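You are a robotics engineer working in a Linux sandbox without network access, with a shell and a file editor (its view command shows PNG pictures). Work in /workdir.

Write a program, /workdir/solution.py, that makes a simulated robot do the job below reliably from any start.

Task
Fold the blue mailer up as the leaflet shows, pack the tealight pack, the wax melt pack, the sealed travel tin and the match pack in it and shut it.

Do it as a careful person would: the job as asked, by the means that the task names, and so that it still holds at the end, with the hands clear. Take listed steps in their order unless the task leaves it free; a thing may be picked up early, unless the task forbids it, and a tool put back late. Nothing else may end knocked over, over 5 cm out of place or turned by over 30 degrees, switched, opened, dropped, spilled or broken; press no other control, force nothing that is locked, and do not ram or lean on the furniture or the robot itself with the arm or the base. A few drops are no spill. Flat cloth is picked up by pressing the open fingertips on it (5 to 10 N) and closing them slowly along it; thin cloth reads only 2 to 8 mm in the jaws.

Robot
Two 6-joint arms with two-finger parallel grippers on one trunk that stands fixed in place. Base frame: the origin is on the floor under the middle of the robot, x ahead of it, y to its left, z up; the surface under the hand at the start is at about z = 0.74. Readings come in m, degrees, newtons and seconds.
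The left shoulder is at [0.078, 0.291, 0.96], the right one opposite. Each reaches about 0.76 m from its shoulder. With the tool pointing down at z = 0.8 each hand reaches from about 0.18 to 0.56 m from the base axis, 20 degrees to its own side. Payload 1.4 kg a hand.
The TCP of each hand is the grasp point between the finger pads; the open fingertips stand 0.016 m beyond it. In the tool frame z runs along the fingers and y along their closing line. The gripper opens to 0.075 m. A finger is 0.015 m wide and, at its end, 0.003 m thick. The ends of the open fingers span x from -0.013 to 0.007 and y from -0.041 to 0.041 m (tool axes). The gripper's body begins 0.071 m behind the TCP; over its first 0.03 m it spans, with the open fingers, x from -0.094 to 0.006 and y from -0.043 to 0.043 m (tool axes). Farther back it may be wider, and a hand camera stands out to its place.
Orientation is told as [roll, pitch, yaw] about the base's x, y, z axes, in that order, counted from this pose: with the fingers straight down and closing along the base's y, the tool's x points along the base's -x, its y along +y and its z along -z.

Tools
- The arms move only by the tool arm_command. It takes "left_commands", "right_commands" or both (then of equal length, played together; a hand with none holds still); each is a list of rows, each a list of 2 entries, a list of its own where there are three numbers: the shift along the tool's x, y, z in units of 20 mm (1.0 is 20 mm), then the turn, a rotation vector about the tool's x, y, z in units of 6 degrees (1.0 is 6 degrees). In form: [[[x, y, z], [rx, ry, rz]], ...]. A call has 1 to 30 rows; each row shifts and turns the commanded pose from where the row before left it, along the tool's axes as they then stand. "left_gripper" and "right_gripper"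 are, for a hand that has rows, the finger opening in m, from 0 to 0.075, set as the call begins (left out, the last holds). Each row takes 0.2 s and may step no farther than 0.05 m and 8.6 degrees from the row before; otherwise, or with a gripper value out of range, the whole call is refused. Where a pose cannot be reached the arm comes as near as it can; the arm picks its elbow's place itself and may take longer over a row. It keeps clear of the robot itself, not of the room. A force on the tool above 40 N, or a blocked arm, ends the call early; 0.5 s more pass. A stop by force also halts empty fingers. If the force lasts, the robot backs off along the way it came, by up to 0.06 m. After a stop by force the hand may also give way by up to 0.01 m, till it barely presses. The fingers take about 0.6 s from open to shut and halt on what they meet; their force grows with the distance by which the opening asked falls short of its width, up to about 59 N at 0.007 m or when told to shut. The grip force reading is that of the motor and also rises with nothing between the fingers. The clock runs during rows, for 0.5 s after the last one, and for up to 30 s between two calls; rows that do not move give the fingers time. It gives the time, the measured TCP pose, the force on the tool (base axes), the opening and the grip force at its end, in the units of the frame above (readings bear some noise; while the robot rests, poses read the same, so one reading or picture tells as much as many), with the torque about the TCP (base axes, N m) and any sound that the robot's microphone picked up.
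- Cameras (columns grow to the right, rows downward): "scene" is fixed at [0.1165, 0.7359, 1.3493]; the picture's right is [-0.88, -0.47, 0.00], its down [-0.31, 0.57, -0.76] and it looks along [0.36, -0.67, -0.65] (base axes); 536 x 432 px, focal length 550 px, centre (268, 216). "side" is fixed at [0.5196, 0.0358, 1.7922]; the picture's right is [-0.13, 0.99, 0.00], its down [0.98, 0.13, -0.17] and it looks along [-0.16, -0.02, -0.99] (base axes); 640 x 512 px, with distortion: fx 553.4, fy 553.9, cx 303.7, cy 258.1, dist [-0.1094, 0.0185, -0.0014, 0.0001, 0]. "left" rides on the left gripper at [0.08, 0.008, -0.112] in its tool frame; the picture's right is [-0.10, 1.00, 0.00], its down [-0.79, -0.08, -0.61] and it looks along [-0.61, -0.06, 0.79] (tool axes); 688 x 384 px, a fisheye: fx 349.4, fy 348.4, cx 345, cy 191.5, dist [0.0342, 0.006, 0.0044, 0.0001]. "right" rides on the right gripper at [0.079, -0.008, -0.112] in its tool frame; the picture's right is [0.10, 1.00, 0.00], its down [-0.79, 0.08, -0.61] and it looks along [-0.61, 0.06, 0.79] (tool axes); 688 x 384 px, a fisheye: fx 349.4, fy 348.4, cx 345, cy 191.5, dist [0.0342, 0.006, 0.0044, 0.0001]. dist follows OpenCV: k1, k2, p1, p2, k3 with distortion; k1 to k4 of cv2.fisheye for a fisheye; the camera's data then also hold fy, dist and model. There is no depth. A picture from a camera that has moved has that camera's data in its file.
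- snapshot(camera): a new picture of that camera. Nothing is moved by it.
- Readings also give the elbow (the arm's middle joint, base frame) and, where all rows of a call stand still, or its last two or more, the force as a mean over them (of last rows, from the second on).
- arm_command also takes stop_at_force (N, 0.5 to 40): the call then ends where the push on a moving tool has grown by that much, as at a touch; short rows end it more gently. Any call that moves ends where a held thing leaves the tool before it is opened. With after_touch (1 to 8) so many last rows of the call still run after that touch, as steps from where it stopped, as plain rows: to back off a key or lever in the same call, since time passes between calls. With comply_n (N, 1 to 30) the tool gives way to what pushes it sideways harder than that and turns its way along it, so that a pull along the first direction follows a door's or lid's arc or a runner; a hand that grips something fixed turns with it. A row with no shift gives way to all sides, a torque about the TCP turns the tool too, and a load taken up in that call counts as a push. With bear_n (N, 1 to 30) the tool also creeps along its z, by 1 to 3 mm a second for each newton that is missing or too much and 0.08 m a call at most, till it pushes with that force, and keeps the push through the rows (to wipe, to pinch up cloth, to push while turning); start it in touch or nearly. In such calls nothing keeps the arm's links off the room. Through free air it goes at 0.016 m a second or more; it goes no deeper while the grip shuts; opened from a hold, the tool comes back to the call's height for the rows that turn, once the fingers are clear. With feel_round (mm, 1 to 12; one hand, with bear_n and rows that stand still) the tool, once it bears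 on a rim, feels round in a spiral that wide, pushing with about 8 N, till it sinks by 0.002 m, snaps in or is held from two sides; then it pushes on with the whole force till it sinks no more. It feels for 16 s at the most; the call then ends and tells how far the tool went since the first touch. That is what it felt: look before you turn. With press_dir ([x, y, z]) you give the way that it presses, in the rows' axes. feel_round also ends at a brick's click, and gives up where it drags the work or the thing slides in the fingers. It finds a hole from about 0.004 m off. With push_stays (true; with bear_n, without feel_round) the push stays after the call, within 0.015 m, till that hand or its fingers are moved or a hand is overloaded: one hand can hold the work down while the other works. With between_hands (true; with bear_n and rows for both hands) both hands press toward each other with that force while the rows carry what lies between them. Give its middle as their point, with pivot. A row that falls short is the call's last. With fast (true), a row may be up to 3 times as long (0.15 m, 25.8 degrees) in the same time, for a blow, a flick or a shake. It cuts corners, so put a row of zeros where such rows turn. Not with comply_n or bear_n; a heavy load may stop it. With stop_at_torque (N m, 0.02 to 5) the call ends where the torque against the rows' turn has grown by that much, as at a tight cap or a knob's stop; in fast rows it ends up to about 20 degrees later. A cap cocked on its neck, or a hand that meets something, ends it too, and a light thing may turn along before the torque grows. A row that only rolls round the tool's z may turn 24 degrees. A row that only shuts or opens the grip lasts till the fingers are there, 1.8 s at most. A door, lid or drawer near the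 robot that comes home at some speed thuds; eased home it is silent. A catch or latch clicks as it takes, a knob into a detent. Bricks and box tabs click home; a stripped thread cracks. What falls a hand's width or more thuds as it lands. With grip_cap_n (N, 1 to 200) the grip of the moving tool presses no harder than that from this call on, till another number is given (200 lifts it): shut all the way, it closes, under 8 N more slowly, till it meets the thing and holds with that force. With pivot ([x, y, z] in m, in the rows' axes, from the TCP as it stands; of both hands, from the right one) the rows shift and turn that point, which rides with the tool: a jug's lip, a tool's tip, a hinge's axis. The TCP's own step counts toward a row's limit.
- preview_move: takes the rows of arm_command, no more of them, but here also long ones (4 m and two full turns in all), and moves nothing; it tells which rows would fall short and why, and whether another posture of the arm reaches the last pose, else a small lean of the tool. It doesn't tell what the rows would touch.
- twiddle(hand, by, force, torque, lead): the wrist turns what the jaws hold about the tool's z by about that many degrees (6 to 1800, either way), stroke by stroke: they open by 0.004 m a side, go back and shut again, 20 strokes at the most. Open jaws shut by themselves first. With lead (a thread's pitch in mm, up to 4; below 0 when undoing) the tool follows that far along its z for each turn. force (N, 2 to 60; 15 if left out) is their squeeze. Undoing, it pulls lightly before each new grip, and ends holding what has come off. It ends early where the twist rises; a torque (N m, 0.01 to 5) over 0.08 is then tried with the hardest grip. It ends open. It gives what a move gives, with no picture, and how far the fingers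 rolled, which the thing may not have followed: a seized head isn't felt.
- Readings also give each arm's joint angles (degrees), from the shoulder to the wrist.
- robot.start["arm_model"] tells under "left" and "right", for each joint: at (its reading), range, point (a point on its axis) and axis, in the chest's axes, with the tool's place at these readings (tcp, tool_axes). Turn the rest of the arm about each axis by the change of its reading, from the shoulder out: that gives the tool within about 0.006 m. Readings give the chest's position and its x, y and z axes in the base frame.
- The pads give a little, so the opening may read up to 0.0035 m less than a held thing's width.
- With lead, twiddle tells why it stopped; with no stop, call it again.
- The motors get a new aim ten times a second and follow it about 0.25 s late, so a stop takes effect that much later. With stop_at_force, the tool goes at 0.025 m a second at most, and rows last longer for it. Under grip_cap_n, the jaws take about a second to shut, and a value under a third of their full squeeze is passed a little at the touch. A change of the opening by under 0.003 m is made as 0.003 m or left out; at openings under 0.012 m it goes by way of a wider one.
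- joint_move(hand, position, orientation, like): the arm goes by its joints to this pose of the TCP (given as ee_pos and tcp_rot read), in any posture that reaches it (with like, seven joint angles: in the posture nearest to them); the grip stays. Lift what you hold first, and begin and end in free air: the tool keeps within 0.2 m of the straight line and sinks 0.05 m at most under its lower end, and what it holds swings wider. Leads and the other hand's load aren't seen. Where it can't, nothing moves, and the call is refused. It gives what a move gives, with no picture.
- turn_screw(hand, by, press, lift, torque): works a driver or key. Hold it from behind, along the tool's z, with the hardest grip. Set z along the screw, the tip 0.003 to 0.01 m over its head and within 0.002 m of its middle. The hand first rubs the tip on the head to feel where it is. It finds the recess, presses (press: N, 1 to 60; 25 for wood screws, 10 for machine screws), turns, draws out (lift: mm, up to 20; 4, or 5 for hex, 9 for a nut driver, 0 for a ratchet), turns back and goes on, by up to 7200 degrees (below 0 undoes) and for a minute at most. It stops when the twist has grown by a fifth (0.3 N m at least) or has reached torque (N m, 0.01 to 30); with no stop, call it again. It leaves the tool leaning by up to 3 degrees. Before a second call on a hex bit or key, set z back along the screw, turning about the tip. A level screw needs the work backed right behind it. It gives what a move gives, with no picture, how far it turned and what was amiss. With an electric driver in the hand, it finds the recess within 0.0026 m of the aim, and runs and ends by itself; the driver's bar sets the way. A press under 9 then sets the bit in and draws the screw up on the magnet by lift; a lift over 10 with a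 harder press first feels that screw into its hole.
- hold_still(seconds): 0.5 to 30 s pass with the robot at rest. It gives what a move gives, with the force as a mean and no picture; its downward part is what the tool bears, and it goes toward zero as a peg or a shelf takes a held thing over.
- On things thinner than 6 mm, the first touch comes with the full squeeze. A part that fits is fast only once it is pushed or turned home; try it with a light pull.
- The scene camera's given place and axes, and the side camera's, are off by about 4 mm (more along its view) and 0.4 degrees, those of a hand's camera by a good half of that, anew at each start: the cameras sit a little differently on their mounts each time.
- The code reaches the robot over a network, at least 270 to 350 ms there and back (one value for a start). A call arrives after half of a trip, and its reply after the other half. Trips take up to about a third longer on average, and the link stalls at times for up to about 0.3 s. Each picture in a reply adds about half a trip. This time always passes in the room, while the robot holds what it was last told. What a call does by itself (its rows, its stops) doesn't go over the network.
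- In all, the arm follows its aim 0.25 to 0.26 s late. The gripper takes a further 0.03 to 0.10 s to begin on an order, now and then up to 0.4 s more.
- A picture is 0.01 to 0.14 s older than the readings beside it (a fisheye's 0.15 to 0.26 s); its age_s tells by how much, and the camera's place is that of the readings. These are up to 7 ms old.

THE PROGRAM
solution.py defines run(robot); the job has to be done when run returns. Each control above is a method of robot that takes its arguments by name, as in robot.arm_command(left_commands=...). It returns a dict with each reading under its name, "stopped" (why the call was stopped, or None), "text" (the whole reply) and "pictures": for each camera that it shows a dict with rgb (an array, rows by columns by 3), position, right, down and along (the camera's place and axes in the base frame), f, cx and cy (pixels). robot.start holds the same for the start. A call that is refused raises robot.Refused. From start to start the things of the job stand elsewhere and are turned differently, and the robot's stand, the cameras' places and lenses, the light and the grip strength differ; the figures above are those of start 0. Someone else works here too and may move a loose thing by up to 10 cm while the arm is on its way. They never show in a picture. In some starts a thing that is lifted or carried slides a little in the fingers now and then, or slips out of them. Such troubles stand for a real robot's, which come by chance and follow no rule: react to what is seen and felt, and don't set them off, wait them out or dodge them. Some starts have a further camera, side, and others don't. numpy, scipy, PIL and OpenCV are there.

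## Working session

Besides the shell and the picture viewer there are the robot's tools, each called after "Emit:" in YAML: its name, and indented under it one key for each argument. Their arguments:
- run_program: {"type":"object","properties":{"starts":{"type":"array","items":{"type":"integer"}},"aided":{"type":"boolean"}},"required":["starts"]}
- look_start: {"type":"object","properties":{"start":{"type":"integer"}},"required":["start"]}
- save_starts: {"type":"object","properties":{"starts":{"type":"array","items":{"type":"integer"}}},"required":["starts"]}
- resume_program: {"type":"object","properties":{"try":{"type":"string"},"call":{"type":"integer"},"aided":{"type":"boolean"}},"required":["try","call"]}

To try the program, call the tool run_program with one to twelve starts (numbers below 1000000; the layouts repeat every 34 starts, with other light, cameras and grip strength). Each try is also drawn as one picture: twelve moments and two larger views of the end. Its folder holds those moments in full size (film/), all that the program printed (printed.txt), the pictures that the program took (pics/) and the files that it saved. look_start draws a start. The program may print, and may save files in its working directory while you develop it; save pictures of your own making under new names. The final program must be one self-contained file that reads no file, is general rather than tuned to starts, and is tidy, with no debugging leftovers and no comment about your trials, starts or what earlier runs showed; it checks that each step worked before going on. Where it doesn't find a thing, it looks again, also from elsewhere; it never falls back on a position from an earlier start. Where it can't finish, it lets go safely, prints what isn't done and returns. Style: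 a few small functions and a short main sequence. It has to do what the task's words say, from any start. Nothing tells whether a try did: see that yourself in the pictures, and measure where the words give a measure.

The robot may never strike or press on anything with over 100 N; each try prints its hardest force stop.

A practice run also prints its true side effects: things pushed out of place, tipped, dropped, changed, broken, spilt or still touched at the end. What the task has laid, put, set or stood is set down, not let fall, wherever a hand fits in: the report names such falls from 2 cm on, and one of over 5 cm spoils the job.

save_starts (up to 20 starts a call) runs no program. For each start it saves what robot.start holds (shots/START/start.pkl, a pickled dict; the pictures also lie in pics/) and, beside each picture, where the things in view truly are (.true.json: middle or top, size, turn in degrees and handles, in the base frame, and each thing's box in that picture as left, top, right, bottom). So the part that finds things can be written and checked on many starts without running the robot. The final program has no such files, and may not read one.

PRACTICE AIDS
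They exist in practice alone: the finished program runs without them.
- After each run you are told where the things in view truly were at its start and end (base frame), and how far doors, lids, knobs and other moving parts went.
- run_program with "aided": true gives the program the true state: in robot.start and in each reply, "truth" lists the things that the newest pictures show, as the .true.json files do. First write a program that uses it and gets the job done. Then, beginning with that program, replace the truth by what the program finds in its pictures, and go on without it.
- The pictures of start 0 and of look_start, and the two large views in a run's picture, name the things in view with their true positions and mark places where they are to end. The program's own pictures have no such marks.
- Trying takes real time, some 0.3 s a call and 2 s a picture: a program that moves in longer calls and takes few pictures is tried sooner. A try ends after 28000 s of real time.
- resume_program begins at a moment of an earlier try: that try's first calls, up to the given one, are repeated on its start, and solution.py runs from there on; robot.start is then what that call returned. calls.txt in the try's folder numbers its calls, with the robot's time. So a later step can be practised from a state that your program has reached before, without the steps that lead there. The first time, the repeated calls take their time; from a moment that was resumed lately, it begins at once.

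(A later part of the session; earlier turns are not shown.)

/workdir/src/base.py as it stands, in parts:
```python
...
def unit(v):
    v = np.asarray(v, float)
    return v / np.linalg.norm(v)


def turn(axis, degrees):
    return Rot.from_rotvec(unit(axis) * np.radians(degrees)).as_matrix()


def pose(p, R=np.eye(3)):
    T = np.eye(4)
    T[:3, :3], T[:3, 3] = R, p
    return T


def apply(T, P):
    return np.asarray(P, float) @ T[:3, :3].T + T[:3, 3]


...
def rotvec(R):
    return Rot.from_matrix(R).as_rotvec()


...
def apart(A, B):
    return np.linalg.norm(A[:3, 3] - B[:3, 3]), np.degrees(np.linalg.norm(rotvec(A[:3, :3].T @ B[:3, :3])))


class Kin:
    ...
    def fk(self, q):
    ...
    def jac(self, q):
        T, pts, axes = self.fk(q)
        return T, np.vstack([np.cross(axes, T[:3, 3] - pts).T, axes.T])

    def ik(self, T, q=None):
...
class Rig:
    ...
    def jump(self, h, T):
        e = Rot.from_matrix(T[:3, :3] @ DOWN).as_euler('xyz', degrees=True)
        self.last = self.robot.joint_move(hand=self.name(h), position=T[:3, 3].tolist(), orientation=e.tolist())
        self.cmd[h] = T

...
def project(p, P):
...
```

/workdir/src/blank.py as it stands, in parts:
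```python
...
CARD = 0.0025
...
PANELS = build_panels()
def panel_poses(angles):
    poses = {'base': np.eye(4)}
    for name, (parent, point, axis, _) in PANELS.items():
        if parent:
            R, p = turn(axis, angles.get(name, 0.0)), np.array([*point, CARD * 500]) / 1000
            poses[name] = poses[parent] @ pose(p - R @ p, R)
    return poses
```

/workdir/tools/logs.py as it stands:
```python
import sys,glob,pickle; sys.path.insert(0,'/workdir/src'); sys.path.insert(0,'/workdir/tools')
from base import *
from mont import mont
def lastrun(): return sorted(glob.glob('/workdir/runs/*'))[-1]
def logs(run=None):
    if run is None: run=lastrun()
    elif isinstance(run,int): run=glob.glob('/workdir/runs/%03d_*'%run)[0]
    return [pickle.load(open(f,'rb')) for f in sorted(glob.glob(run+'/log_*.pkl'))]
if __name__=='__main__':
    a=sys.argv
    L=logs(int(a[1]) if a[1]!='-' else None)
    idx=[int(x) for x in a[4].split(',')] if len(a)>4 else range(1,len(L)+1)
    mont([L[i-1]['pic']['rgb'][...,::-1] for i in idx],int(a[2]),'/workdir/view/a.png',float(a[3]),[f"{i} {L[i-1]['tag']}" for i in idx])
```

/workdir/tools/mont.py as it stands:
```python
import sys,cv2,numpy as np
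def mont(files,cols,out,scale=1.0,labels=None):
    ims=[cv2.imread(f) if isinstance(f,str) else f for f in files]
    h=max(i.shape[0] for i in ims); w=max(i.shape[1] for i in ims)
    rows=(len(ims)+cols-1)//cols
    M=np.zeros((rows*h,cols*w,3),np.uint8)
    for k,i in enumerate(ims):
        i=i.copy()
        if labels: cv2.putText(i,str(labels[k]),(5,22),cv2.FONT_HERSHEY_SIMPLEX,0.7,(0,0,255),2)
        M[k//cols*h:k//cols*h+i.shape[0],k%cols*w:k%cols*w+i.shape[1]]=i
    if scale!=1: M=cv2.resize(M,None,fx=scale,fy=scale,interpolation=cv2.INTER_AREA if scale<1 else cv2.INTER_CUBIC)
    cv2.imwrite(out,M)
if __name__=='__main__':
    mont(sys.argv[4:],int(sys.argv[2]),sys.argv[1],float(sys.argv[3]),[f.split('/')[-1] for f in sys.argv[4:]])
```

Emit:
run_program:
  starts: [4,13,20]
  aided: true

```text
start 4: the program ran to its end; ended at 190 s after 125 calls; force stops 0; side effects: none; picture: runs/011_start4/film.png
truly, at the start (base frame, m): blue mailer middle [0.426, 0.05, 0.741], turned -88.0 degrees; tealight pack middle [0.369, 0.321, 0.749], turned 16.0 degrees; blue mailer inside top [0.43, 0.05, 0.743], turned -88.0 degrees; wax melt pack middle [0.477, 0.34, 0.749], turned -47.0 degrees; sealed travel tin middle [0.514, -0.243, 0.75], turned -172.0 degrees; match pack middle [0.483, -0.314, 0.748], turned -15.0 degrees; blue mailer right front ear middle [0.343, -0.069, 0.741], turned to -0.0 degrees (shut 90.0, open 0.0); blue mailer left front ear middle [0.335, 0.163, 0.741], turned to -0.0 degrees (shut 90.0, open 0.0); blue mailer right inner wall middle [0.433, -0.137, 0.741], turned to 0.0 degrees (shut 90.0, open 0.0); blue mailer right wall top middle [0.432, -0.105, 0.741], turned to 0.0 degrees (shut 90.0, open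 0.0); blue mailer right outer wall middle [0.43, -0.072, 0.741], turned to -0.0 degrees (shut 90.0, open 0.0); blue mailer front wall middle [0.338, 0.047, 0.741], turned to 0.0 degrees (shut 90.0, open 0.0); blue mailer left outer wall middle [0.421, 0.172, 0.741], turned to -0.0 degrees (shut 90.0, open 0.0); blue mailer left wall top middle [0.42, 0.205, 0.741], turned to 0.0 degrees (shut 90.0, open 0.0); blue mailer left inner wall middle [0.419, 0.237, 0.741], turned to 0.0 degrees (shut 90.0, open 0.0); blue mailer right back ear middle [0.517, -0.063, 0.741], turned to 0.0 degrees (shut 90.0, open 0.0)
truly, at the end (base frame, m): blue mailer middle [0.435, 0.05, 0.741], turned -88.0 degrees; tealight pack middle [0.369, 0.321, 0.749], turned 16.0 degrees; blue mailer inside top [0.439, 0.05, 0.743], turned -88.0 degrees; wax melt pack middle [0.477, 0.34, 0.749], turned -47.0 degrees; sealed travel tin middle [0.514, -0.243, 0.75], turned -172.0 degrees; match pack middle [0.483, -0.314, 0.748], turned -15.0 degrees; blue mailer left inner wall middle [0.427, 0.236, 0.742], turned to -0.0 degrees (shut 90.0, open 0.0); blue mailer left front ear middle [0.344, 0.162, 0.742], turned to 0.0 degrees (shut 90.0, open 0.0); blue mailer left wall top middle [0.429, 0.205, 0.742], turned to -0.0 degrees (shut 90.0, open 0.0); blue votive cup middle [0.39, -0.51, 0.766], turned -90.0 degrees; blue mailer left outer wall middle [0.43, 0.172, 0.742], turned to 0.0 degrees (shut 90.0, open 0.0); blue mailer right inner wall middle [0.442, -0.137, 0.742], turned to -0.0 degrees (shut 90.0, open 0.0); white votive cup middle [0.49, -0.51, 0.766], turned -90.0 degrees; blue mailer right front ear middle [0.353, -0.07, 0.742], turned to 0.0 degrees (shut 90.0, open 0.0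); blue mailer right wall top middle [0.441, -0.105, 0.742], turned to -0.0 degrees (shut 90.0, open 0.0); blue mailer left back ear middle [0.517, 0.169, 0.742], turned to 0.0 degrees (shut 90.0, open 0.0)
truly, parts that move: blue mailer right front ear turns from 90 (shut) to 0 (open) degrees: -0 at the start, -0 to -0 on the way, 0 at the end; blue mailer left front ear turns from 90 (shut) to 0 (open) degrees: -0 at the start, -0 to -0 on the way, 0 at the end; blue mailer right inner wall turns from 90 (shut) to 0 (open) degrees: 0 at the start, 0 to 0 on the way, -0 at the end; blue mailer right wall top turns from 90 (shut) to 0 (open) degrees: 0 at the start, 0 to 0 on the way, -0 at the end; blue mailer right outer wall turns from 90 (shut) to 0 (open) degrees: -0 at the start, -0 to 0.1 on the way, 0 at the end; blue mailer front wall turns from 90 (shut) to 0 (open) degrees: 0 at the start, 0 to 0 on the way, 0 at the end; blue mailer left outer wall turns from 90 (shut) to 0 (open) degrees: -0 at the start, -0 to 0.1 on the way, 0 at the end; blue mailer left wall top turns from 90 (shut) to 0 (open) degrees: 0 at the start, 0 to 0 on the way, -0 at the end
1  scene M[0.426, 0.05, 0.741] y-88.0 t0
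2  side M[0.426, 0.05, 0.741] y-88.0 t0

start 13: the program ran to its end; ended at 186 s after 125 calls; force stops 0; side effects: none; picture: runs/011_start13/film.png
truly, at the start (base frame, m): blue mailer middle [0.372, -0.021, 0.741], turned -80.0 degrees; tealight pack middle [0.356, 0.316, 0.749], turned 169.0 degrees; blue mailer inside top [0.376, -0.02, 0.743], turned -80.0 degrees; wax melt pack middle [0.514, 0.309, 0.749], turned 70.0 degrees; sealed travel tin middle [0.486, -0.399, 0.75], turned -78.0 degrees; match pack middle [0.567, -0.309, 0.748], turned -77.0 degrees; blue mailer left outer wall middle [0.352, 0.1, 0.741], turned to -0.0 degrees (shut 90.0, open 0.0); blue mailer left wall top middle [0.346, 0.132, 0.741], turned to 0.0 degrees (shut 90.0, open 0.0); blue mailer left inner wall middle [0.341, 0.163, 0.741], turned to 0.0 degrees (shut 90.0, open 0.0); blue mailer left front ear middle [0.267, 0.079, 0.741], turned to -0.0 degrees (shut 90.0, open 0.0); blue mailer left back ear middle [0.438, 0.108, 0.741], turned to 0.0 degrees (shut 90.0, open 0.0); blue mailer front wall middle [0.286, -0.036, 0.741], turned to 0.0 degrees (shut 90.0, open 0.0); blue mailer right front ear middle [0.307, -0.15, 0.741], turned to -0.0 degrees (shut 90.0, open 0.0); blue mailer right outer wall middle [0.393, -0.141, 0.741], turned to -0.0 degrees (shut 90.0, open 0.0); blue mailer back wall middle [0.459, -0.006, 0.741], turned to -0.0 degrees (shut 90.0, open 0.0); blue mailer right wall top middle [0.399, -0.173, 0.741], turned to 0.0 degrees (shut 90.0, open 0.0)
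truly, at the end (base frame, m): blue mailer middle [0.379, -0.02, 0.741], turned -80.0 degrees; tealight pack middle [0.356, 0.316, 0.749], turned 169.0 degrees; blue mailer inside top [0.383, -0.02, 0.743], turned -80.0 degrees; wax melt pack middle [0.514, 0.309, 0.749], turned 70.0 degrees; sealed travel tin middle [0.486, -0.399, 0.75], turned -78.0 degrees; match pack middle [0.567, -0.309, 0.748], turned -77.0 degrees; blue mailer left inner wall middle [0.348, 0.164, 0.742], turned to -0.0 degrees (shut 90.0, open 0.0); blue mailer right inner wall middle [0.411, -0.204, 0.742], turned to -0.0 degrees (shut 90.0, open 0.0); blue mailer right front ear middle [0.314, -0.149, 0.742], turned to 0.0 degrees (shut 90.0, open 0.0); blue votive cup middle [0.39, -0.51, 0.766], turned -90.0 degrees; blue mailer right wall top middle [0.406, -0.173, 0.742], turned to -0.0 degrees (shut 90.0, open 0.0); blue mailer left wall top middle [0.353, 0.132, 0.742], turned to 0.1 degrees (shut 90.0, open 0.0); blue mailer right outer wall middle [0.4, -0.141, 0.742], turned to 0.0 degrees (shut 90.0, open 0.0); blue mailer left outer wall middle [0.359, 0.1, 0.742], turned to 0.0 degrees (shut 90.0, open 0.0); blue mailer left front ear middle [0.274, 0.079, 0.742], turned to 0.0 degrees (shut 90.0, open 0.0); white votive cup middle [0.49, -0.51, 0.766], turned -90.0 degrees
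truly, parts that move: blue mailer left outer wall turns from 90 (shut) to 0 (open) degrees: -0 at the start, -0 to -0 on the way, 0 at the end; blue mailer left wall top turns from 90 (shut) to 0 (open) degrees: 0 at the start, 0 to 0.1 on the way, 0.1 at the end; blue mailer left inner wall turns from 90 (shut) to 0 (open) degrees: 0 at the start, 0 to 0 on the way, -0 at the end; blue mailer left front ear turns from 90 (shut) to 0 (open) degrees: -0 at the start, -0 to -0 on the way, 0 at the end; blue mailer left back ear turns from 90 (shut) to 0 (open) degrees: 0 at the start, 0 to 0 on the way, 0 at the end; blue mailer front wall turns from 90 (shut) to 0 (open) degrees: 0 at the start, 0 to 0 on the way, 0 at the end; blue mailer right front ear turns from 90 (shut) to 0 (open) degrees: -0 at the start, -0 to -0 on the way, 0 at the end; blue mailer right outer wall turns from 90 (shut) to 0 (open) degrees: -0 at the start, -0 to -0 on the way, 0 at the end
1  scene M[0.372, -0.021, 0.741] y-80.0 t0
2  side M[0.372, -0.021, 0.741] y-80.0 t0

start 20: the program ran to its end; ended at 179 s after 125 calls; force stops 0; side effects: none; picture: runs/011_start20/film.png
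truly, at the start (base frame, m): blue mailer middle [0.376, -0.058, 0.741], turned -92.0 degrees; tealight pack middle [0.576, 0.241, 0.749], turned 143.0 degrees; blue mailer inside top [0.38, -0.059, 0.743], turned -92.0 degrees; wax melt pack middle [0.363, 0.236, 0.749], turned 89.0 degrees; sealed travel tin middle [0.611, -0.248, 0.75], turned -15.0 degrees; match pack middle [0.514, -0.335, 0.748], turned 168.0 degrees; blue mailer left front ear middle [0.294, 0.061, 0.741], turned to -0.0 degrees (shut 90.0, open 0.0); blue mailer left inner wall middle [0.383, 0.128, 0.741], turned to 0.0 degrees (shut 90.0, open 0.0); blue mailer left wall top middle [0.382, 0.096, 0.741], turned to 0.0 degrees (shut 90.0, open 0.0); blue mailer left outer wall middle [0.381, 0.064, 0.741], turned to -0.0 degrees (shut 90.0, open 0.0); blue mailer left back ear middle [0.467, 0.055, 0.741], turned to 0.0 degrees (shut 90.0, open 0.0); blue mailer front wall middle [0.289, -0.055, 0.741], turned to 0.0 degrees (shut 90.0, open 0.0); blue votive cup middle [0.39, -0.61, 0.766], turned -90.0 degrees; blue mailer back wall middle [0.465, -0.061, 0.741], turned to -0.0 degrees (shut 90.0, open 0.0); blue mailer left lid wing middle [0.556, 0.039, 0.741], turned to 0.0 degrees (shut 90.0, open 0.0); blue mailer right front ear middle [0.286, -0.171, 0.741], turned to -0.0 degrees (shut 90.0, open 0.0)
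truly, at the end (base frame, m): blue mailer middle [0.384, -0.059, 0.741], turned -92.0 degrees; tealight pack middle [0.576, 0.241, 0.749], turned 143.0 degrees; blue mailer inside top [0.388, -0.06, 0.743], turned -92.0 degrees; wax melt pack middle [0.363, 0.236, 0.749], turned 89.0 degrees; sealed travel tin middle [0.611, -0.248, 0.75], turned -15.0 degrees; match pack middle [0.514, -0.335, 0.748], turned 168.0 degrees; blue mailer right inner wall middle [0.378, -0.246, 0.742], turned to -0.0 degrees (shut 90.0, open 0.0); blue mailer right wall top middle [0.379, -0.214, 0.742], turned to 0.0 degrees (shut 90.0, open 0.0); blue mailer right front ear middle [0.294, -0.172, 0.742], turned to 0.0 degrees (shut 90.0, open 0.0); blue mailer right outer wall middle [0.38, -0.182, 0.742], turned to 0.0 degrees (shut 90.0, open 0.0); blue mailer left inner wall middle [0.391, 0.127, 0.742], turned to 0.1 degrees (shut 90.0, open 0.0); blue mailer right back ear middle [0.467, -0.179, 0.742], turned to 0.0 degrees (shut 90.0, open 0.0); blue mailer left wall top middle [0.39, 0.095, 0.742], turned to -0.1 degrees (shut 90.0, open 0.0); blue mailer left front ear middle [0.302, 0.06, 0.742], turned to 0.0 degrees (shut 90.0, open 0.0); blue mailer front wall middle [0.297, -0.056, 0.742], turned to 0.0 degrees (shut 90.0, open 0.0); blue mailer left outer wall middle [0.389, 0.063, 0.742], turned to 0.0 degrees (shut 90.0, open 0.0)
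truly, parts that move: blue mailer left front ear turns from 90 (shut) to 0 (open) degrees: -0 at the start, -0 to -0 on the way, 0 at the end; blue mailer left inner wall turns from 90 (shut) to 0 (open) degrees: 0 at the start, 0 to 0.1 on the way, 0.1 at the end; blue mailer left wall top turns from 90 (shut) to 0 (open) degrees: 0 at the start, -0.1 to 0 on the way, -0.1 at the end; blue mailer left outer wall turns from 90 (shut) to 0 (open) degrees: -0 at the start, -0 to -0 on the way, 0 at the end; blue mailer left back ear turns from 90 (shut) to 0 (open) degrees: 0 at the start, 0 to 0 on the way, 0 at the end; blue mailer front wall turns from 90 (shut) to 0 (open) degrees: 0 at the start, 0 to 0 on the way, 0 at the end; blue mailer back wall turns from 90 (shut) to 0 (open) degrees: -0 at the start, -0 to -0 on the way, 0 at the end; blue mailer left lid wing turns from 90 (shut) to 0 (open) degrees: 0 at the start, 0 to 0 on the way, 0 at the end
1  scene M[0.376, -0.058, 0.741] y-92.0 t0
2  side M[0.376, -0.058, 0.741] y-92.0 t0
```

```bash
cd /workdir; ls runs; for r in $(ls -d runs/* | tail -3); do stat -c '%y' $r/solution.py $r/log_001.pkl $r/film.png; done
```

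```text
003_start4
004_start4
005_start4
006_start4
007_start4
008_start4
009_start11
010_start11
011_start13
011_start20
011_start4
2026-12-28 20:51:26.377205994 +0000
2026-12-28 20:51:28.661100158 +0000
1970-01-01 00:00:00.000000000 +0000
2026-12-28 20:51:26.228243383 +0000
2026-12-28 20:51:28.481739438 +0000
1970-01-01 00:00:00.000000000 +0000
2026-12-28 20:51:25.815915247 +0000
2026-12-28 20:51:28.337456567 +0000
1970-01-01 00:00:00.000000000 +0000
```

```bash
cd /workdir; cat > src/see.py <<'E'
from base import *
from blank import *

SLOTS = [[(sx * 84, sy * 18.5), (sx * 84, sy * 43.5), (sx * 89, sy * 43.5), (sx * 89, sy * 18.5)][::sx * sy] for sx in (-1, 1) for sy in (-1, 1)]


def edge_samples(spacing=4.0):
    """Points along every panel's outline: panel number, point, direction of the edge."""
    rows = []
    for k, (name, panel) in enumerate(PANELS.items()):
        for outline in [panel[3]] + (SLOTS if name == 'base' else []):
            for a, b in zip(np.array(outline, float), np.roll(outline, -1, 0)):
                n = int(np.linalg.norm(b - a) / spacing)
                rows += [[k, *(a + (b - a) * (i + 0.5) / n) / 1000, CARD / 2, *unit(b - a), 0] for i in range(n)]
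    rows = np.array(rows)
    return rows[:, 0].astype(int), rows[:, 1:4], rows[:, 4:]


def panel_masks():
    masks = np.zeros((len(PANELS), 900, 900), np.uint8)
    for mask, (name, panel) in zip(masks, PANELS.items()):
        for outline, value in [(panel[3], 1)] + [(s, 0) for s in SLOTS if name == 'base']:
            cv2.fillPoly(mask, [np.int32((np.array(outline) + (225, 140)) * 32)], value, shift=4)
    return masks


EDGE_PANEL, EDGE_POINT, EDGE_ALONG = edge_samples()
MASKS = panel_masks()


def cast(frames, origin, rays):
    """For rays from origin: the number of the first panel met (-1: none) and how far along the ray it is."""
    first, depth = np.full(len(rays), -1), np.full(len(rays), np.inf)
    for k, T in enumerate(frames):
        o, d = T[:3, :3].T @ (origin - T[:3, 3]), rays @ T[:3, :3]
        t = (CARD / 2 - o[2]) / (d[:, 2] + 1e-12)
        cell = np.clip((o[:2] + t[:, None] * d[:, :2] + (0.225, 0.14)) * 2000 + 0.5, 0, 899).astype(int)
        hit = (t > 0) & (t < depth) & (MASKS[k, cell[:, 1], cell[:, 0]] > 0)
        first[hit], depth[hit] = k, t[hit]
    return first, depth


def frames_of(M, angles):
    return np.array([M @ T for T in panel_poses(angles).values()])


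def camera_pose(pic):
    return pose(pic['position'], Rot.from_matrix(np.array([pic['right'], pic['down'], pic['along']]).T).as_matrix())


def posed(pic, C):
    return dict(pic, position=C[:3, 3], right=C[:3, 0], down=C[:3, 1], along=C[:3, 2])


def sample(image, uv):
    uv = uv.astype(np.float32)
    return cv2.remap(image, uv[..., 0], uv[..., 1], cv2.INTER_LINEAR, borderMode=cv2.BORDER_REPLICATE)


def blueness(rgb):
    rgb = rgb.astype(np.float32)
    return (rgb[..., 2] - rgb[..., 0]) / (rgb[..., 2] + rgb[..., 0] + 12)


def find_edges(pic, frames, reach):
    """Seeks the blank's visible outline in a picture, up to reach pixels from where the model puts it."""
    F, eye = frames[EDGE_PANEL], np.asarray(pic['position'])
    R = F[:, :3, :3]
    P = np.einsum('nij,nj->ni', R, EDGE_POINT) + F[:, :3, 3]
    along, normal = np.einsum('nij,nj->ni', R, EDGE_ALONG), R[:, :, 2]
    out = np.cross(P - eye, along)
    out *= (np.sign(np.sum(out * np.cross(along, normal), 1)) / (np.linalg.norm(out, axis=1) + 1e-12))[:, None]
    face = np.sign(np.sum(out * normal, 1))[:, None] * CARD / 2
    own, near = cast(frames, eye, P - 0.0012 * out - eye)
    behind, _ = cast(frames, eye, P + 0.002 * out - eye)
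    P = P + face * normal
    uv = project(pic, P)
    t = project(pic, P + 0.001 * along) - uv
    n = np.c_[t[:, 1], -t[:, 0]] / (np.linalg.norm(t, axis=1, keepdims=True) + 1e-9)
    n *= np.sign(np.sum(n * (project(pic, P + 0.001 * out) - uv), 1))[:, None]
    h, w = pic['rgb'].shape[:2]
    ok = (own == EDGE_PANEL) & (behind < 0) & (uv > 3).all(1) & (uv < (w - 4, h - 4)).all(1) & ((P - eye) @ pic['along'] > 0.02)
    if ok.sum() < 5:
        return None
    i = np.flatnonzero(ok)
    s = np.arange(-reach - 3, reach + 3.1, 0.5)
    side = np.c_[n[i, 1], -n[i, 0]][:, None]
    line = uv[i, None] + s[None, :, None] * n[i, None]
    rgb = sum(sample(pic['rgb'], line + d * side).astype(np.float32) for d in (-1, 0, 1)) / 3
    blue, red = blueness(rgb), rgb[..., 0]
    fall = (blue[:, 2:-10] - blue[:, 10:-2]) * (blue[:, :-12] > 0.06) * (blue[:, 12:] < -0.03) * (red[:, 12:] > 50)
    j = np.argmax(fall * np.exp(-0.25 * (s[6:-6] / reach) ** 2), 1)
    rows = np.arange(len(i))[:, None]
    window = (rgb[..., 0] - 0.5 * rgb[..., 2])[rows, j[:, None] + np.arange(13)]
    low, high = window[:, :6].min(1, keepdims=True), window[:, 7:].max(1, keepdims=True)
    rise = np.clip((window - low) / (high - low + 1e-6), 0, 1)
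    rise[np.arange(13) < np.argmin(window[:, :6], 1)[:, None]] = 0
    rise[np.arange(13) > 7 + np.argmax(window[:, 7:], 1)[:, None]] = 1
    offset = s[6 + j] + 3.25 - 0.5 * rise.sum(1)
    good = fall[rows[:, 0], j] > 0.12
    i, offset = i[good], offset[good]
    return dict(panel=EDGE_PANEL[i], point=EDGE_POINT[i] + face[i] * [0, 0, 1], uv=uv[i] + offset[:, None] * n[i], normal=n[i], sought=int(ok.sum()))


def edge_misfit(pic, frames, e):
    F = frames[e['panel']]
    P = np.einsum('nij,nj->ni', F[:, :3, :3], e['point']) + F[:, :3, 3]
    return np.sum((project(pic, P) - e['uv']) * e['normal'], 1)


def twist(x):
    return pose(x[:3], Rot.from_rotvec(x[3:6]).as_matrix())


def fit_edges(model, spread, reaches, x=None):
    """Robust fit of the parameters x (prior: zero +- spread); model(x) gives the pictures and the panels' frames."""
    spread = np.asarray(spread, float)
    x = np.zeros(len(spread)) if x is None else x.copy()
    for reach in reaches:
        pics, frames = model(x)
        edges = [find_edges(p, frames, reach) for p in pics]

        def misfit(x):
            pics, frames = model(x)
            return np.concatenate([edge_misfit(p, frames, e) for p, e in zip(pics, edges) if e] + [[]])
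        r0, x0 = misfit(x), x.copy()
        J = np.array([(misfit(x + d) - r0) / 1e-3 for d in np.diag(spread * 1e-3)]).T
        for scale in np.geomspace(reach / 2, max(0.5, reach / 8), 8):
            r = r0 + J @ ((x - x0) / spread)
            w = 0.25 / (1 + (r / scale) ** 2) ** 2 / max(1, scale) ** 2
            H = J.T @ (J * w[:, None]) + np.eye(len(x))
            x = x - spread * np.linalg.solve(H, J.T @ (w * r) + x / spread)
    r = misfit(x)
    return x, dict(cov=np.linalg.inv(H) * np.outer(spread, spread), r=r, edges=edges, good=int((abs(r) < 1.2).sum()))
E
cat > tools/pnp.py <<'E'
import sys; sys.path.insert(0,'/workdir/tools')
from logs import *
from see import *
np.set_printoptions(precision=2,suppress=True,linewidth=180)
def tM(truth):
    T={t['name']:t for t in truth}
    m=T['blue mailer']; A=[];B=[]
    C={'base':(0,0),'back wall':(0,88.2),'front wall':(0,-87.7),'lid':(0,174.4),'tuck flap':(0,257.1)}
    for s,n in ((-1,'left'),(1,'right')):
        for k,(x,y) in {'back ear':(116.1,86.7),'front ear':(116,-86.7),'inner wall':(186.7,0),'lid wing':(103.4,175.6),'outer wall':(122.6,0),'wall top':(154.9,0)}.items(): C[n+' '+k]=(s*x,y)
    for k,v in C.items():
        t=T.get('blue mailer'+('' if k=='base' else ' '+k))
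        if t: A.append(np.array(v)/1000);B.append(t['centre'][:2])
    A,B=np.array(A),np.array(B)
    if len(A)<4: return pose([*m['centre'][:2],.74],turn([0,0,1],m['yaw']))
    a,b=A-A.mean(0),B-B.mean(0); R=turn([0,0,1],np.degrees(np.arctan2((a[:,0]*b[:,1]-a[:,1]*b[:,0]).sum(),(a*b).sum())))
    return pose([*(B.mean(0)-R[:2,:2]@A.mean(0)),.74],R)
def pnp(pic,M,reaches=(36,24,12,6,3,2)):
    C0=camera_pose(pic); fr=frames_of(M,{})
    x,info=fit_edges(lambda x:([posed(pic,C0@twist(x))],fr),[.01]*3+[.05]*3,reaches)
    return C0@twist(x),info
def overlay(pic,frames,e=None,z=2):
    im=cv2.resize(pic['rgb'][...,::-1],None,fx=z,fy=z,interpolation=cv2.INTER_CUBIC)
    F=frames[EDGE_PANEL]; P=np.einsum('nij,nj->ni',F[:,:3,:3],EDGE_POINT)+F[:,:3,3]
    for u in project(pic,P): 
        if np.abs(u).max()<3000: cv2.circle(im,tuple(np.int32((u+.5)*z)),1,(0,255,255),-1)
    if e:
        for u in e['uv']: cv2.circle(im,tuple(np.int32((u+.5)*z)),1,(0,0,255),-1)
    return im
if __name__=='__main__':
    D={}
    for s in (4,13,20):
        L=logs(f'/workdir/runs/011_start{s}'); ims=[]
        for l in L[2:]:
            M=tM(l['truth']); C,info=pnp(l['pic'],M); l['C']=C; l['M']=M; l['cov']=info['cov']; l['good']=info['good']; l['edges']=info['edges'][0]; l['r']=info['r']
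            ims.append(overlay(posed(l['pic'],C),frames_of(M,{}),info['edges'][0],1))
        print(s,[l['good'] for l in L[2:]],np.median([np.median(abs(l['r'])) for l in L[2:]]))
        D[s]=L[2:]
    pickle.dump(D,open('/workdir/pnp.pkl','wb'))
    mont(ims[0:54:6],3,'/workdir/view/a.png',0.9)
E
time python3 tools/pnp.py
```

```text
4 [290, 246, 239, 179, 238, 285, 238, 261, 269, 299, 303, 220, 246, 232, 210, 193, 201, 195, 207, 197, 246, 256, 255, 250, 261, 255, 252, 250, 319, 262, 271, 249, 250, 279, 245, 242, 221, 206, 278, 277, 211, 190, 189, 194, 185, 184, 180, 180, 250, 240, 238, 239, 237, 234, 237, 231] 0.181632607078535
13 [269, 203, 283, 215, 265, 278, 292, 260, 217, 306, 259, 305, 189, 177, 175, 170, 174, 169, 178, 173, 245, 223, 222, 224, 215, 235, 227, 232, 237, 232, 202, 235, 240, 255, 211, 200, 189, 148, 251, 268, 190, 172, 169, 161, 169, 164, 164, 167, 205, 200, 198, 201, 191, 196, 198, 193] 0.15983485762897037
20 [327, 272, 292, 260, 236, 354, 315, 267, 223, 307, 290, 300, 220, 174, 200, 197, 205, 198, 201, 200, 227, 200, 197, 187, 203, 217, 185, 186, 208, 198, 195, 215, 168, 250, 163, 109, 183, 121, 228, 235, 135, 124, 115, 117, 113, 118, 103, 109, 170, 146, 144, 150, 148, 147, 145, 144] 0.17833944941201849
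real	0m8.147s
user	0m7.760s
sys	0m0.491s
```

View /workdir/view/a.png

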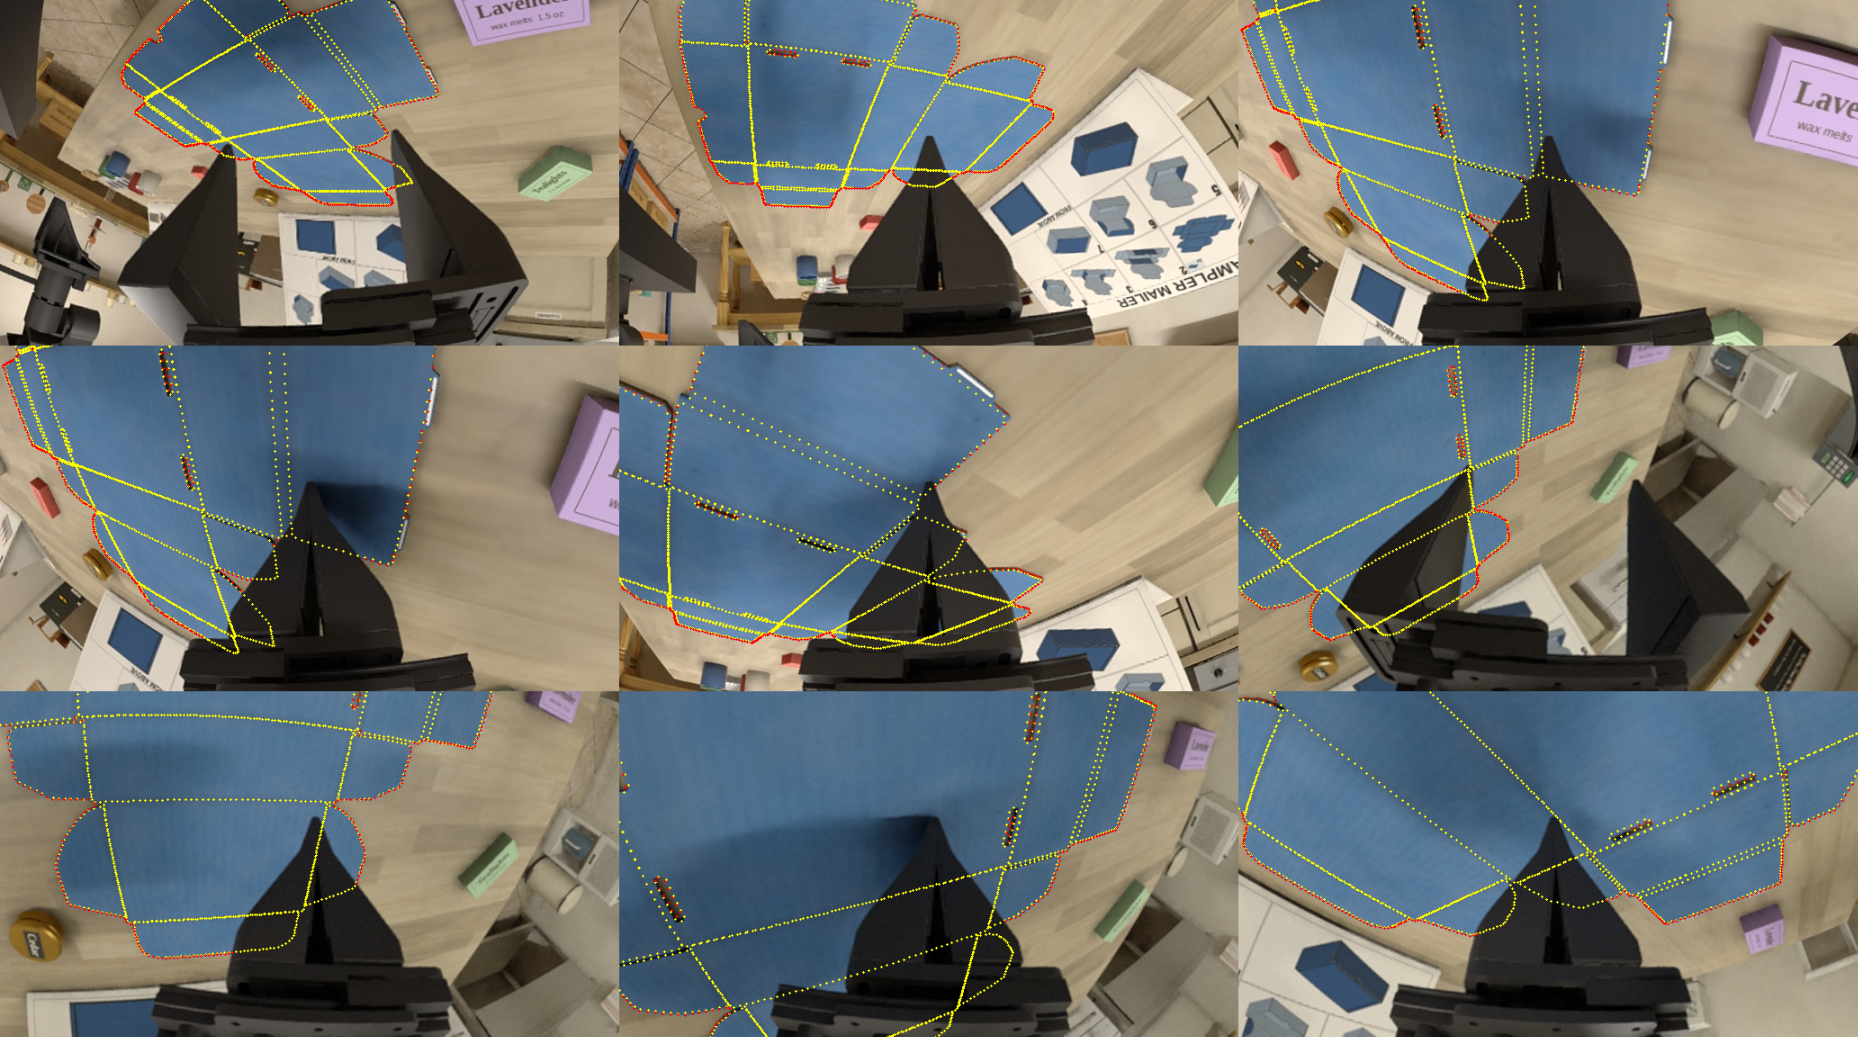

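```bash
cd /workdir; cat > tools/armid.py <<'E'
import sys; sys.path.insert(0,'/workdir/tools')
from pnp import *
D=pickle.load(open('/workdir/pnp.pkl','rb'))
rows=[]
for s,L in D.items():
    st=pickle.load(open(f'/workdir/runs/011_start{s}/start.pkl','rb'))
    for h,n in (('L','left'),('R','right')):
        K=Kin(st['arm_model'][n],st['chest position'])
        for l in L:
            if l['cam']!=n: continue
            q=l['q'][h]; F,J=K.jac(q); Tr=l['read'][h]
            Tt=l['C']@np.linalg.inv(camera_pose(l['pic']))@Tr
            qr,_=K.ik(Tr,q); qt,_=K.ik(Tt,q); qc,_=K.ik(l['cmd'][h],q)
            w=np.r_[l['last'].get(n+'_mean force'),l['last'][n+'_torque']]
            rows.append(dict(s=s,h=h,tag=l['tag'],q=qr,dq=qt-qr,e=qr-qc,tau=J.T@w,K=K,Tr=Tr,Tt=Tt,fk=apart(F,Tr),w=w,l=l))
if __name__=='__main__':
    print('fk err',np.max([r['fk'] for r in rows],0)*[1000,1])
    for r in rows[:28]: print(r['h'],r['tag'][:1],np.degrees(r['q']).round(),'dq',np.degrees(r['dq']).round(1),'tau',r['tau'].round(1),'dp',((r['Tt']-r['Tr'])[:3,3]*1000).round(1))
    E=np.array([r['e'] for r in rows]);T=np.array([r['tau'] for r in rows])
    for s in D:
      for h in 'LR':
        m=[r['s']==s and r['h']==h for r in rows]
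        print(s,h,'K',np.array([np.polyfit(E[m,j],T[m,j],1)[0] for j in range(6)]).round(1),'res',np.array([np.std(T[m,j]-np.polyval(np.polyfit(E[m,j],T[m,j],1),E[m,j])) for j in range(6)]),'dq',np.degrees(np.mean([r['dq'] for r,k in zip(rows,m) if k],0)).round(1),np.degrees(np.std([r['dq'] for r,k in zip(rows,m) if k],0)).round(1))
    # outline residual in mm
    acc={}
    for L in D.values():
        for l in L:
            e=l['edges']; P=apply(l['M'],e['point']); pic=posed(l['pic'],l['C'])
            for p,uvn,r,k,Pw in zip(e['point'],e['normal'],l['r'],e['panel'],P):
                if abs(r)>2.5: continue
                i=np.argmin(np.linalg.norm(EDGE_POINT[:,:2]-p[:2],axis=1)+(EDGE_PANEL!=k))
                o=l['M'][:3,:3]@np.cross(EDGE_ALONG[i],[0,0,1]); g=(project(pic,Pw+o*.001)-project(pic,Pw))@uvn
                if g>0.6: acc.setdefault((list(PANELS)[k].rstrip('LR'),round(abs(p[0])*100)*10,round(p[1]*100)*10),[]).append(-r/g)
    print({k:round(float(np.median(v)),1) for k,v in sorted(acc.items()) if abs(np.median(v))>.35 and len(v)>10})
E
python3 tools/armid.py
```

```text
fk err [1.15 0.16]
L f [ 17.   6. 128.  24.  64. -10.] dq [ 1.8 -2.5  2.6 -4.3  1.6 -2.5] tau [-0.2 -0.4 -0.5 -0.1  0.  -0. ] dp [ 3.1 -4.9  2.6]
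L f [31. 51. 59. 67. 80. 25.] dq [ 1.3 -2.1  3.8 -5.2  1.2 -3. ] tau [ 0.2  0.8  1.4  1.1  0.  -0.1] dp [ 2.  -7.2 -2.6]
L f [ 38.  22.  97.  46.  96. -22.] dq [ 1.9 -1.3  1.8 -3.5  1.2 -2.7] tau [-0.  -0.  -0.3 -0.2  0.  -0. ] dp [  1.5 -11.2   3. ]
L f [27. 27. 95. 38. 57. -2.] dq [ 1.8 -1.5  1.9 -4.2  1.6 -2.9] tau [ 0.  -0.6 -0.7 -0.2 -0.1  0. ] dp [ 2.1 -9.5  0.9]
L f [ 22.  28.  91.  35.  82. -17.] dq [ 1.9 -2.4  3.4 -4.4  1.7 -2.8] tau [ 0.  -0.3 -0.7 -0.5 -0.   0. ] dp [-0.  -9.   5.4]
L f [34. 22. 98. 56. 96.  8.] dq [ 1.6 -1.6  2.  -3.7  0.8 -2.9] tau [-0.  -0.2 -0.7 -0.5  0.   0. ] dp [ 2.5 -7.9 -0.1]
L f [ 28.  21. 103.  31.  80. -37.] dq [ 2.1 -2.   2.6 -4.1  1.7 -2.7] tau [ 0.1 -0.1  0.3  0.3 -0.   0.1] dp [  0.8 -10.8   5.5]
L f [ 23.  31.  95.  33.  95. -49.] dq [ 1.6 -2.1  3.1 -4.   0.9 -3. ] tau [-0.2  0.5  1.5  1.1  0.1  0.1] dp [ 0.5 -9.9  5.8]
L f [ 23.  27. 104.  24.  93. -24.] dq [ 1.7 -1.9  2.8 -4.   1.3 -3.1] tau [ 0.2 -0.  -0.9 -0.7 -0.1 -0.1] dp [ 1.1 -8.2  5.8]
L f [ 19.   3. 126.  27.  62. -12.] dq [ 2.  -2.5  2.5 -4.3  1.6 -2.5] tau [-0.2 -0.2 -0.8 -0.6  0.1 -0. ] dp [ 2.1 -6.4  2.8]
L f [ 15.  29. 103.  46.  57. -36.] dq [ 1.6 -2.5  3.6 -5.4  0.7 -2.7] tau [ 0.6  0.4  1.1  0.7 -0.1  0.1] dp [ 2.5 -7.3 -2.1]
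L f [ 35.  10. 132.   1.  79. -24.] dq [ 2.5 -1.5  1.6 -3.7  2.4 -2.6] tau [-0.2  0.1 -0.1 -0.1  0.1 -0. ] dp [  0.7 -10.1   8. ]
L f [ 16.  42. 101.  30.  66.  18.] dq [ 1.4 -1.7  3.1 -5.1  1.  -3.2] tau [ 0.2 -0.4 -0.1  0.1 -0.1  0. ] dp [ 1.6 -5.  -2. ]
L p [ 16.  44. 101.  27.  66.  18.] dq [ 1.3 -1.8  3.1 -5.1  1.1 -3.3] tau [ 0.  -1.3  0.2  0.7 -0.2  0. ] dp [ 1.7 -4.5 -1.5]
L p [ 16.  45. 101.  27.  64.  18.] dq [ 1.  -1.9  3.2 -5.2  0.9 -3.1] tau [-0.9 -4.  -0.6  1.2 -0.6 -0. ] dp [ 2.4 -3.4 -1. ]
L p [15. 47. 97. 32. 63. 18.] dq [ 1.1 -1.8  3.4 -5.4  0.7 -3.1] tau [-0.3 -3.3  0.6  1.9 -0.8  0. ] dp [ 1.4 -4.1 -2.3]
L p [ 16.  43. 105.  22.  64.  19.] dq [ 1.  -1.7  2.9 -5.1  0.8 -3.1] tau [-2.3 -4.2 -2.4 -0.2 -0.1  0. ] dp [ 2.8 -3.8 -0.5]
L p [ 15.  45. 102.  25.  62.  17.] dq [ 1.4 -1.8  3.2 -5.3  0.5 -3.1] tau [ 0.6 -2.8 -0.1  1.  -1.   0.2] dp [ 0.7 -6.2 -1.1]
L p [ 17.  46. 100.  26.  64.  20.] dq [ 1.  -1.8  3.  -5.2  0.8 -3.1] tau [-1.3 -3.4 -0.4  1.1 -0.5  0. ] dp [ 2.4 -4.  -0.8]
L p [ 16.  46. 100.  25.  63.  19.] dq [ 1.4 -1.8  3.1 -5.2  0.7 -3. ] tau [-0.2 -3.4 -2.1 -0.2 -0.7  0.3] dp [ 1.  -6.4 -0.7]
L f [ 29.  43.  93.  30.  84. -20.] dq [ 1.5 -1.6  2.7 -4.5  1.1 -2.9] tau [ 0.1 -0.6 -0.1  0.2 -0.1  0.1] dp [ 3.  -8.6  2.5]
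L p [ 29.  45.  94.  26.  84. -20.] dq [ 1.5 -1.7  2.9 -4.7  1.1 -2.9] tau [-0.  -0.6  0.2  0.4 -0.   0. ] dp [ 2.9 -8.5  2.6]
L p [ 29.  45.  94.  26.  84. -20.] dq [ 1.6 -1.7  2.9 -4.7  1.1 -2.9] tau [ 0.  -3.5 -0.4  1.1 -0.   0.1] dp [ 2.7 -9.1  3. ]
L p [ 28.  47.  90.  31.  84. -21.] dq [ 1.7 -1.8  3.2 -4.7  1.  -2.9] tau [ 0.9 -3.3  0.4  1.8 -0.3  0.2] dp [  1.5 -10.    2.3]
L p [ 29.  44.  98.  22.  85. -20.] dq [ 1.4 -1.6  2.7 -4.7  1.3 -2.9] tau [-0.7 -4.3 -2.9 -0.7  0.3 -0.1] dp [ 3.9 -8.   3.9]
L p [ 28.  44.  96.  24.  83. -21.] dq [ 1.8 -1.8  3.1 -4.8  1.  -2.8] tau [ 1.2 -3.1  0.   1.1 -0.4  0.2] dp [  1.4 -10.9   3.6]
L p [ 30.  46.  92.  28.  87. -19.] dq [ 1.3 -1.8  3.  -4.7  1.3 -3. ] tau [-1.  -3.2  0.2  1.5  0.4 -0. ] dp [ 3.8 -6.8  3.3]
L p [ 29.  46.  93.  27.  85. -20.] dq [ 1.7 -1.8  3.  -4.7  1.3 -2.9] tau [ 0.4 -4.3 -2.2 -0.1  0.   0. ] dp [ 2.1 -9.8  3.2]
4 L K [74.7 70.7 73.3 16.9 11.9  9.4] res [0.28 0.58 0.76 0.56 0.15 0.05] dq [ 1.6 -1.9  2.9 -4.6  1.2 -2.9] [0.3 0.3 0.5 0.5 0.4 0.2]
4 R K [ 70.4  67.  100.1  12.6  10.9   9.8] res [0.3  0.89 0.64 0.77 0.18 0.07] dq [ 1.   1.3 -1.4  0.1  3.2 -0.9] [0.2 0.2 0.5 0.4 0.2 0.2]
13 L K [57.1 66.1 94.1 14.  11.7  9.9] res [0.33 0.68 0.7  0.65 0.16 0.07] dq [-1.9  3.3 -4.5  5.3 -1.7 -2.6] [0.4 0.3 0.9 1.1 0.2 0.3]
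13 R K [63.9 63.1 80.9 16.2 10.1  9.6] res [0.36 0.9  0.88 0.78 0.17 0.06] dq [-0.3  0.1  0.   0.5  0.3  2.8] [0.2 0.2 0.4 0.3 0.2 0.2]
20 L K [65.3 65.1 84.9 14.3 11.1  9. ] res [0.28 0.72 0.66 0.66 0.16 0.07] dq [ 0.6  0.2  1.1 -1.7  2.1  3.1] [0.2 0.2 0.5 0.4 0.2 0.3]
20 R K [71.  73.2 81.  12.4 11.1  8.7] res [0.34 0.79 0.86 0.71 0.18 0.07] dq [-1.   1.5 -2.   1.8 -0.3  1.9] [0.3 0.4 0.9 0.6 0.3 0.4]
{('back', 90, 60): 0.8, ('back', 90, 120): -0.9, ('base', 90, -30): -0.4, ('bear', 90, 110): -0.6, ('bear', 100, 110): -0.5, ('front', 0, -110): -0.4, ('front', 10, -110): -0.8, ('front', 90, -120): -0.4, ('inner', 210, 20): 0.5, ('inner', 210, 30): 0.7, ('lid', 80, 220): 1.7, ('lid', 80, 230): 0.6, ('outer', 90, -30): -2.5, ('outer', 110, -60): 0.4, ('tuck', 60, 280): -0.5, ('tuck', 70, 270): -0.8, ('tuck', 70, 280): -0.9}
```

```bash
cd /workdir; cat > tools/armid2.py <<'E'
import sys; sys.path.insert(0,'/workdir/tools')
from armid import *
from scipy.optimize import least_squares
G={}
for r in rows: G.setdefault((r['s'],r['h']),[]).append(r)
def gravity(K,q):
    F,pts,ax=K.fk(q)
    cs=[(1.4,(pts[1]+pts[2])/2,1),(1.0,(pts[2]+pts[3])/2,2),(0.4,pts[4],3),(1.0,apply(F,[-.044,0,-.11]),5)]
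    return np.array([sum(np.cross(c-pts[j],[0,0,-9.8*m])@ax[j] for m,c,k in cs if k>=j) for j in range(6)])
for r in rows:
    r['g']=gravity(r['K'],r['q']); r['J']=r['K'].jac(r['q'])[1]
def err(r):
    return np.r_[(r['Tt']-r['Tr'])[:3,3]*1000, np.degrees(rotvec(r['Tt'][:3,:3]@r['Tr'][:3,:3].T))]
def design(r,kind):
    R=r['Tr'][:3,:3]; J=r['J']*np.array([1000]*3+[57.3]*3)[:,None]/57.3; Z=np.zeros((3,3)); I=np.eye(3); c=[]
    if 'q' in kind: c.append(J)
    if 't' in kind: c.append(np.block([[R,Z],[Z,R]]))
    if 'b' in kind: c.append(np.eye(6))
    if 'g' in kind: c.append(J*r['g']/3)
    if 'e' in kind: c.append(J*np.degrees(r['e']))
    return np.hstack(c)
Wt=np.array([1,1,1,4,4,4.])
for kind in ['q','t','b','qt','tb','qtb','qtg','qte','qtge','qtbge']:
    o=[]
    for k,rs in G.items():
        A=np.vstack([design(r,kind)*Wt[:,None] for r in rs]); y=np.concatenate([err(r)*Wt for r in rs])
        x=np.linalg.solve(A.T@A+0.03*np.eye(A.shape[1]),A.T@y); res=((y-A@x).reshape(-1,6)/Wt); o.append(res.std(0))
        if kind in('qt','qte'): print('   ',k,x.round(1))
    print(kind,np.mean(o,0))
# stiffness
for KK in ([80,80,80,10,10,10],[80,80,80,20,10,10],[80,80,80,40,10,10]):
    res=np.array([np.linalg.solve(r['J'].T,np.array(KK)*r['e'])-r['w'] for r in rows]); print(KK,res.std(0),res.mean(0))
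for r in rows[13:20]: print(np.degrees(r['e']).round(2),r['w'],np.linalg.solve(r['J'].T,np.array([80,80,80,10,10,10])*r['e']).round(1))
fr=np.array([r['e'] for r in rows if r['tag']=='free']); print('free err deg',np.degrees(fr.std(0)),np.degrees(fr.mean(0)))
E
python3 tools/armid2.py
```

```text
q [1.48 2.01 1.78 0.22 0.17 0.19]
t [2.59 1.57 2.25 0.55 0.38 0.44]
b [1.37 2.09 1.99 0.46 0.5  0.32]
    (4, 'L') [ 1.3 -1.6  2.8 -4.5  1.3 -1.3 -2.1 -0.9 -1.4  0.2 -0.3  2. ]
    (4, 'R') [ 0.9  0.   0.  -0.1  3.  -0.7 -3.8 -0.5  4.1  0.2 -0.  -0.3]
    (13, 'L') [-2.2  0.6 -1.8  4.6 -2.  -2.  -4.   1.8  8.7 -0.1  0.7  0.6]
    (13, 'R') [-0.5 -0.5  1.   0.   0.4  2.3 -1.7  2.6  1.6 -0.2  0.2  0.3]
    (20, 'L') [ 0.  -0.4  0.9 -0.6  1.7  2.1 -0.4 -2.3  5.1 -0.3 -0.2 -0.4]
    (20, 'R') [-0.9 -0.2  0.6  0.5 -0.3  0.7 -5.1 -0.9  3.   0.2  0.4  1.4]
qt [1.14 1.55 1.39 0.22 0.16 0.18]
tb [1.11 1.67 1.55 0.25 0.17 0.25]
qtb [0.94 1.2  0.77 0.16 0.11 0.16]
qtg [0.94 1.48 0.82 0.21 0.2  0.18]
    (4, 'L') [ 1.3 -1.8  2.8 -4.3  1.4 -1.2 -2.4 -1.1 -0.7  0.2 -0.4  2.1  0.3 -0.1 -0.1 -0.   0.2  0. ]
    (4, 'R') [ 1.   0.4 -0.3 -0.   3.  -0.8 -3.2 -0.6  3.4  0.2 -0.1 -0.3  0.3  0.1  0.1  0.   0.1  0.1]
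    (13, 'L') [-2.   1.9 -2.8  4.8 -1.9 -2.1 -2.3  2.3  6.  -0.2  0.4  0.4  0.4  0.3 -0.1  0.1  0.2  0.1]
    (13, 'R') [-0.5 -0.3  0.8  0.1  0.5  2.3 -1.4  2.5  1.3 -0.2  0.1  0.3  0.3  0.1  0.   0.   0.1  0.2]
    (20, 'L') [ 0.2 -0.   0.6 -0.4  1.8  2.  -0.1 -2.   4.4 -0.4 -0.4 -0.5  0.2  0.   0.1  0.   0.2  0.1]
    (20, 'R') [-0.8  0.2  0.3  0.5 -0.3  0.7 -4.6 -0.8  1.8  0.2  0.3  1.4  0.4  0.1  0.1  0.   0.1  0.2]
qte [0.93 1.17 0.87 0.16 0.16 0.15]
qtge [0.76 1.07 0.57 0.16 0.16 0.14]
qtbge [0.53 0.76 0.38 0.08 0.08 0.13]
[80, 80, 80, 10, 10, 10] [5.56 2.79 1.39 0.9  1.57 0.67] [-1.64 -0.86  0.25  0.29 -0.55 -0.1 ]
[80, 80, 80, 20, 10, 10] [5.77 2.68 1.89 0.87 1.63 0.69] [-0.91 -0.76  0.94  0.29 -0.17 -0.13]
[80, 80, 80, 40, 10, 10] [6.65 2.77 3.44 1.2  2.15 0.93] [ 0.55 -0.57  2.32  0.27  0.58 -0.18]
[ 0.06 -1.35 -0.31  1.47  0.16  0.05] [-2.56  1.39  5.09  0.13 -0.05 -0.01] [-2.2  0.5  5.6  0.4 -0.4  0.1]
[-0.53 -3.28 -0.56  3.88 -1.69  0.22] [-3.59  4.81 13.6   0.1  -0.09 -0.06] [-5.8  3.9 13.8  0.3 -1.1  0.5]
[-0.51 -2.86 -0.32  6.3  -2.9   0.72] [-6.4   4.21 13.09  0.05 -0.04 -0.02] [-5.   3.8 12.9  0.2 -0.6  0.3]
[-1.44 -2.71 -1.6   2.05 -2.48  0.12] [ 2.81  5.32 10.92 -0.05  0.04 -0.02] [ 4.3  5.1 11.6 -0.   1.  -0.5]
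[ 0.24 -2.58 -0.77  2.09 -4.05  1.53] [-4.22  0.48 10.15  0.05 -0.05  0.03] [-3.1 -0.2 10.6  0.3 -0.5  0.3]
[-1.44 -2.91 -0.78  3.27 -2.52  0.05] [-2.83  5.5  11.71 -0.03  0.05 -0.05] [-1.9  6.4 12.1 -0.3 -0.3  0.2]
[-0.08 -2.37 -1.53  2.33 -3.22  1.09] [ 1.7  -0.4   8.65  0.1   0.11  0.01] [ 4.  -0.1 10.1  0.5  1.1 -0.6]
free err deg [0.2  0.46 0.5  0.45 0.32 0.3 ] [-0.02 -0.17  0.08  0.04 -0.08 -0.03]
```

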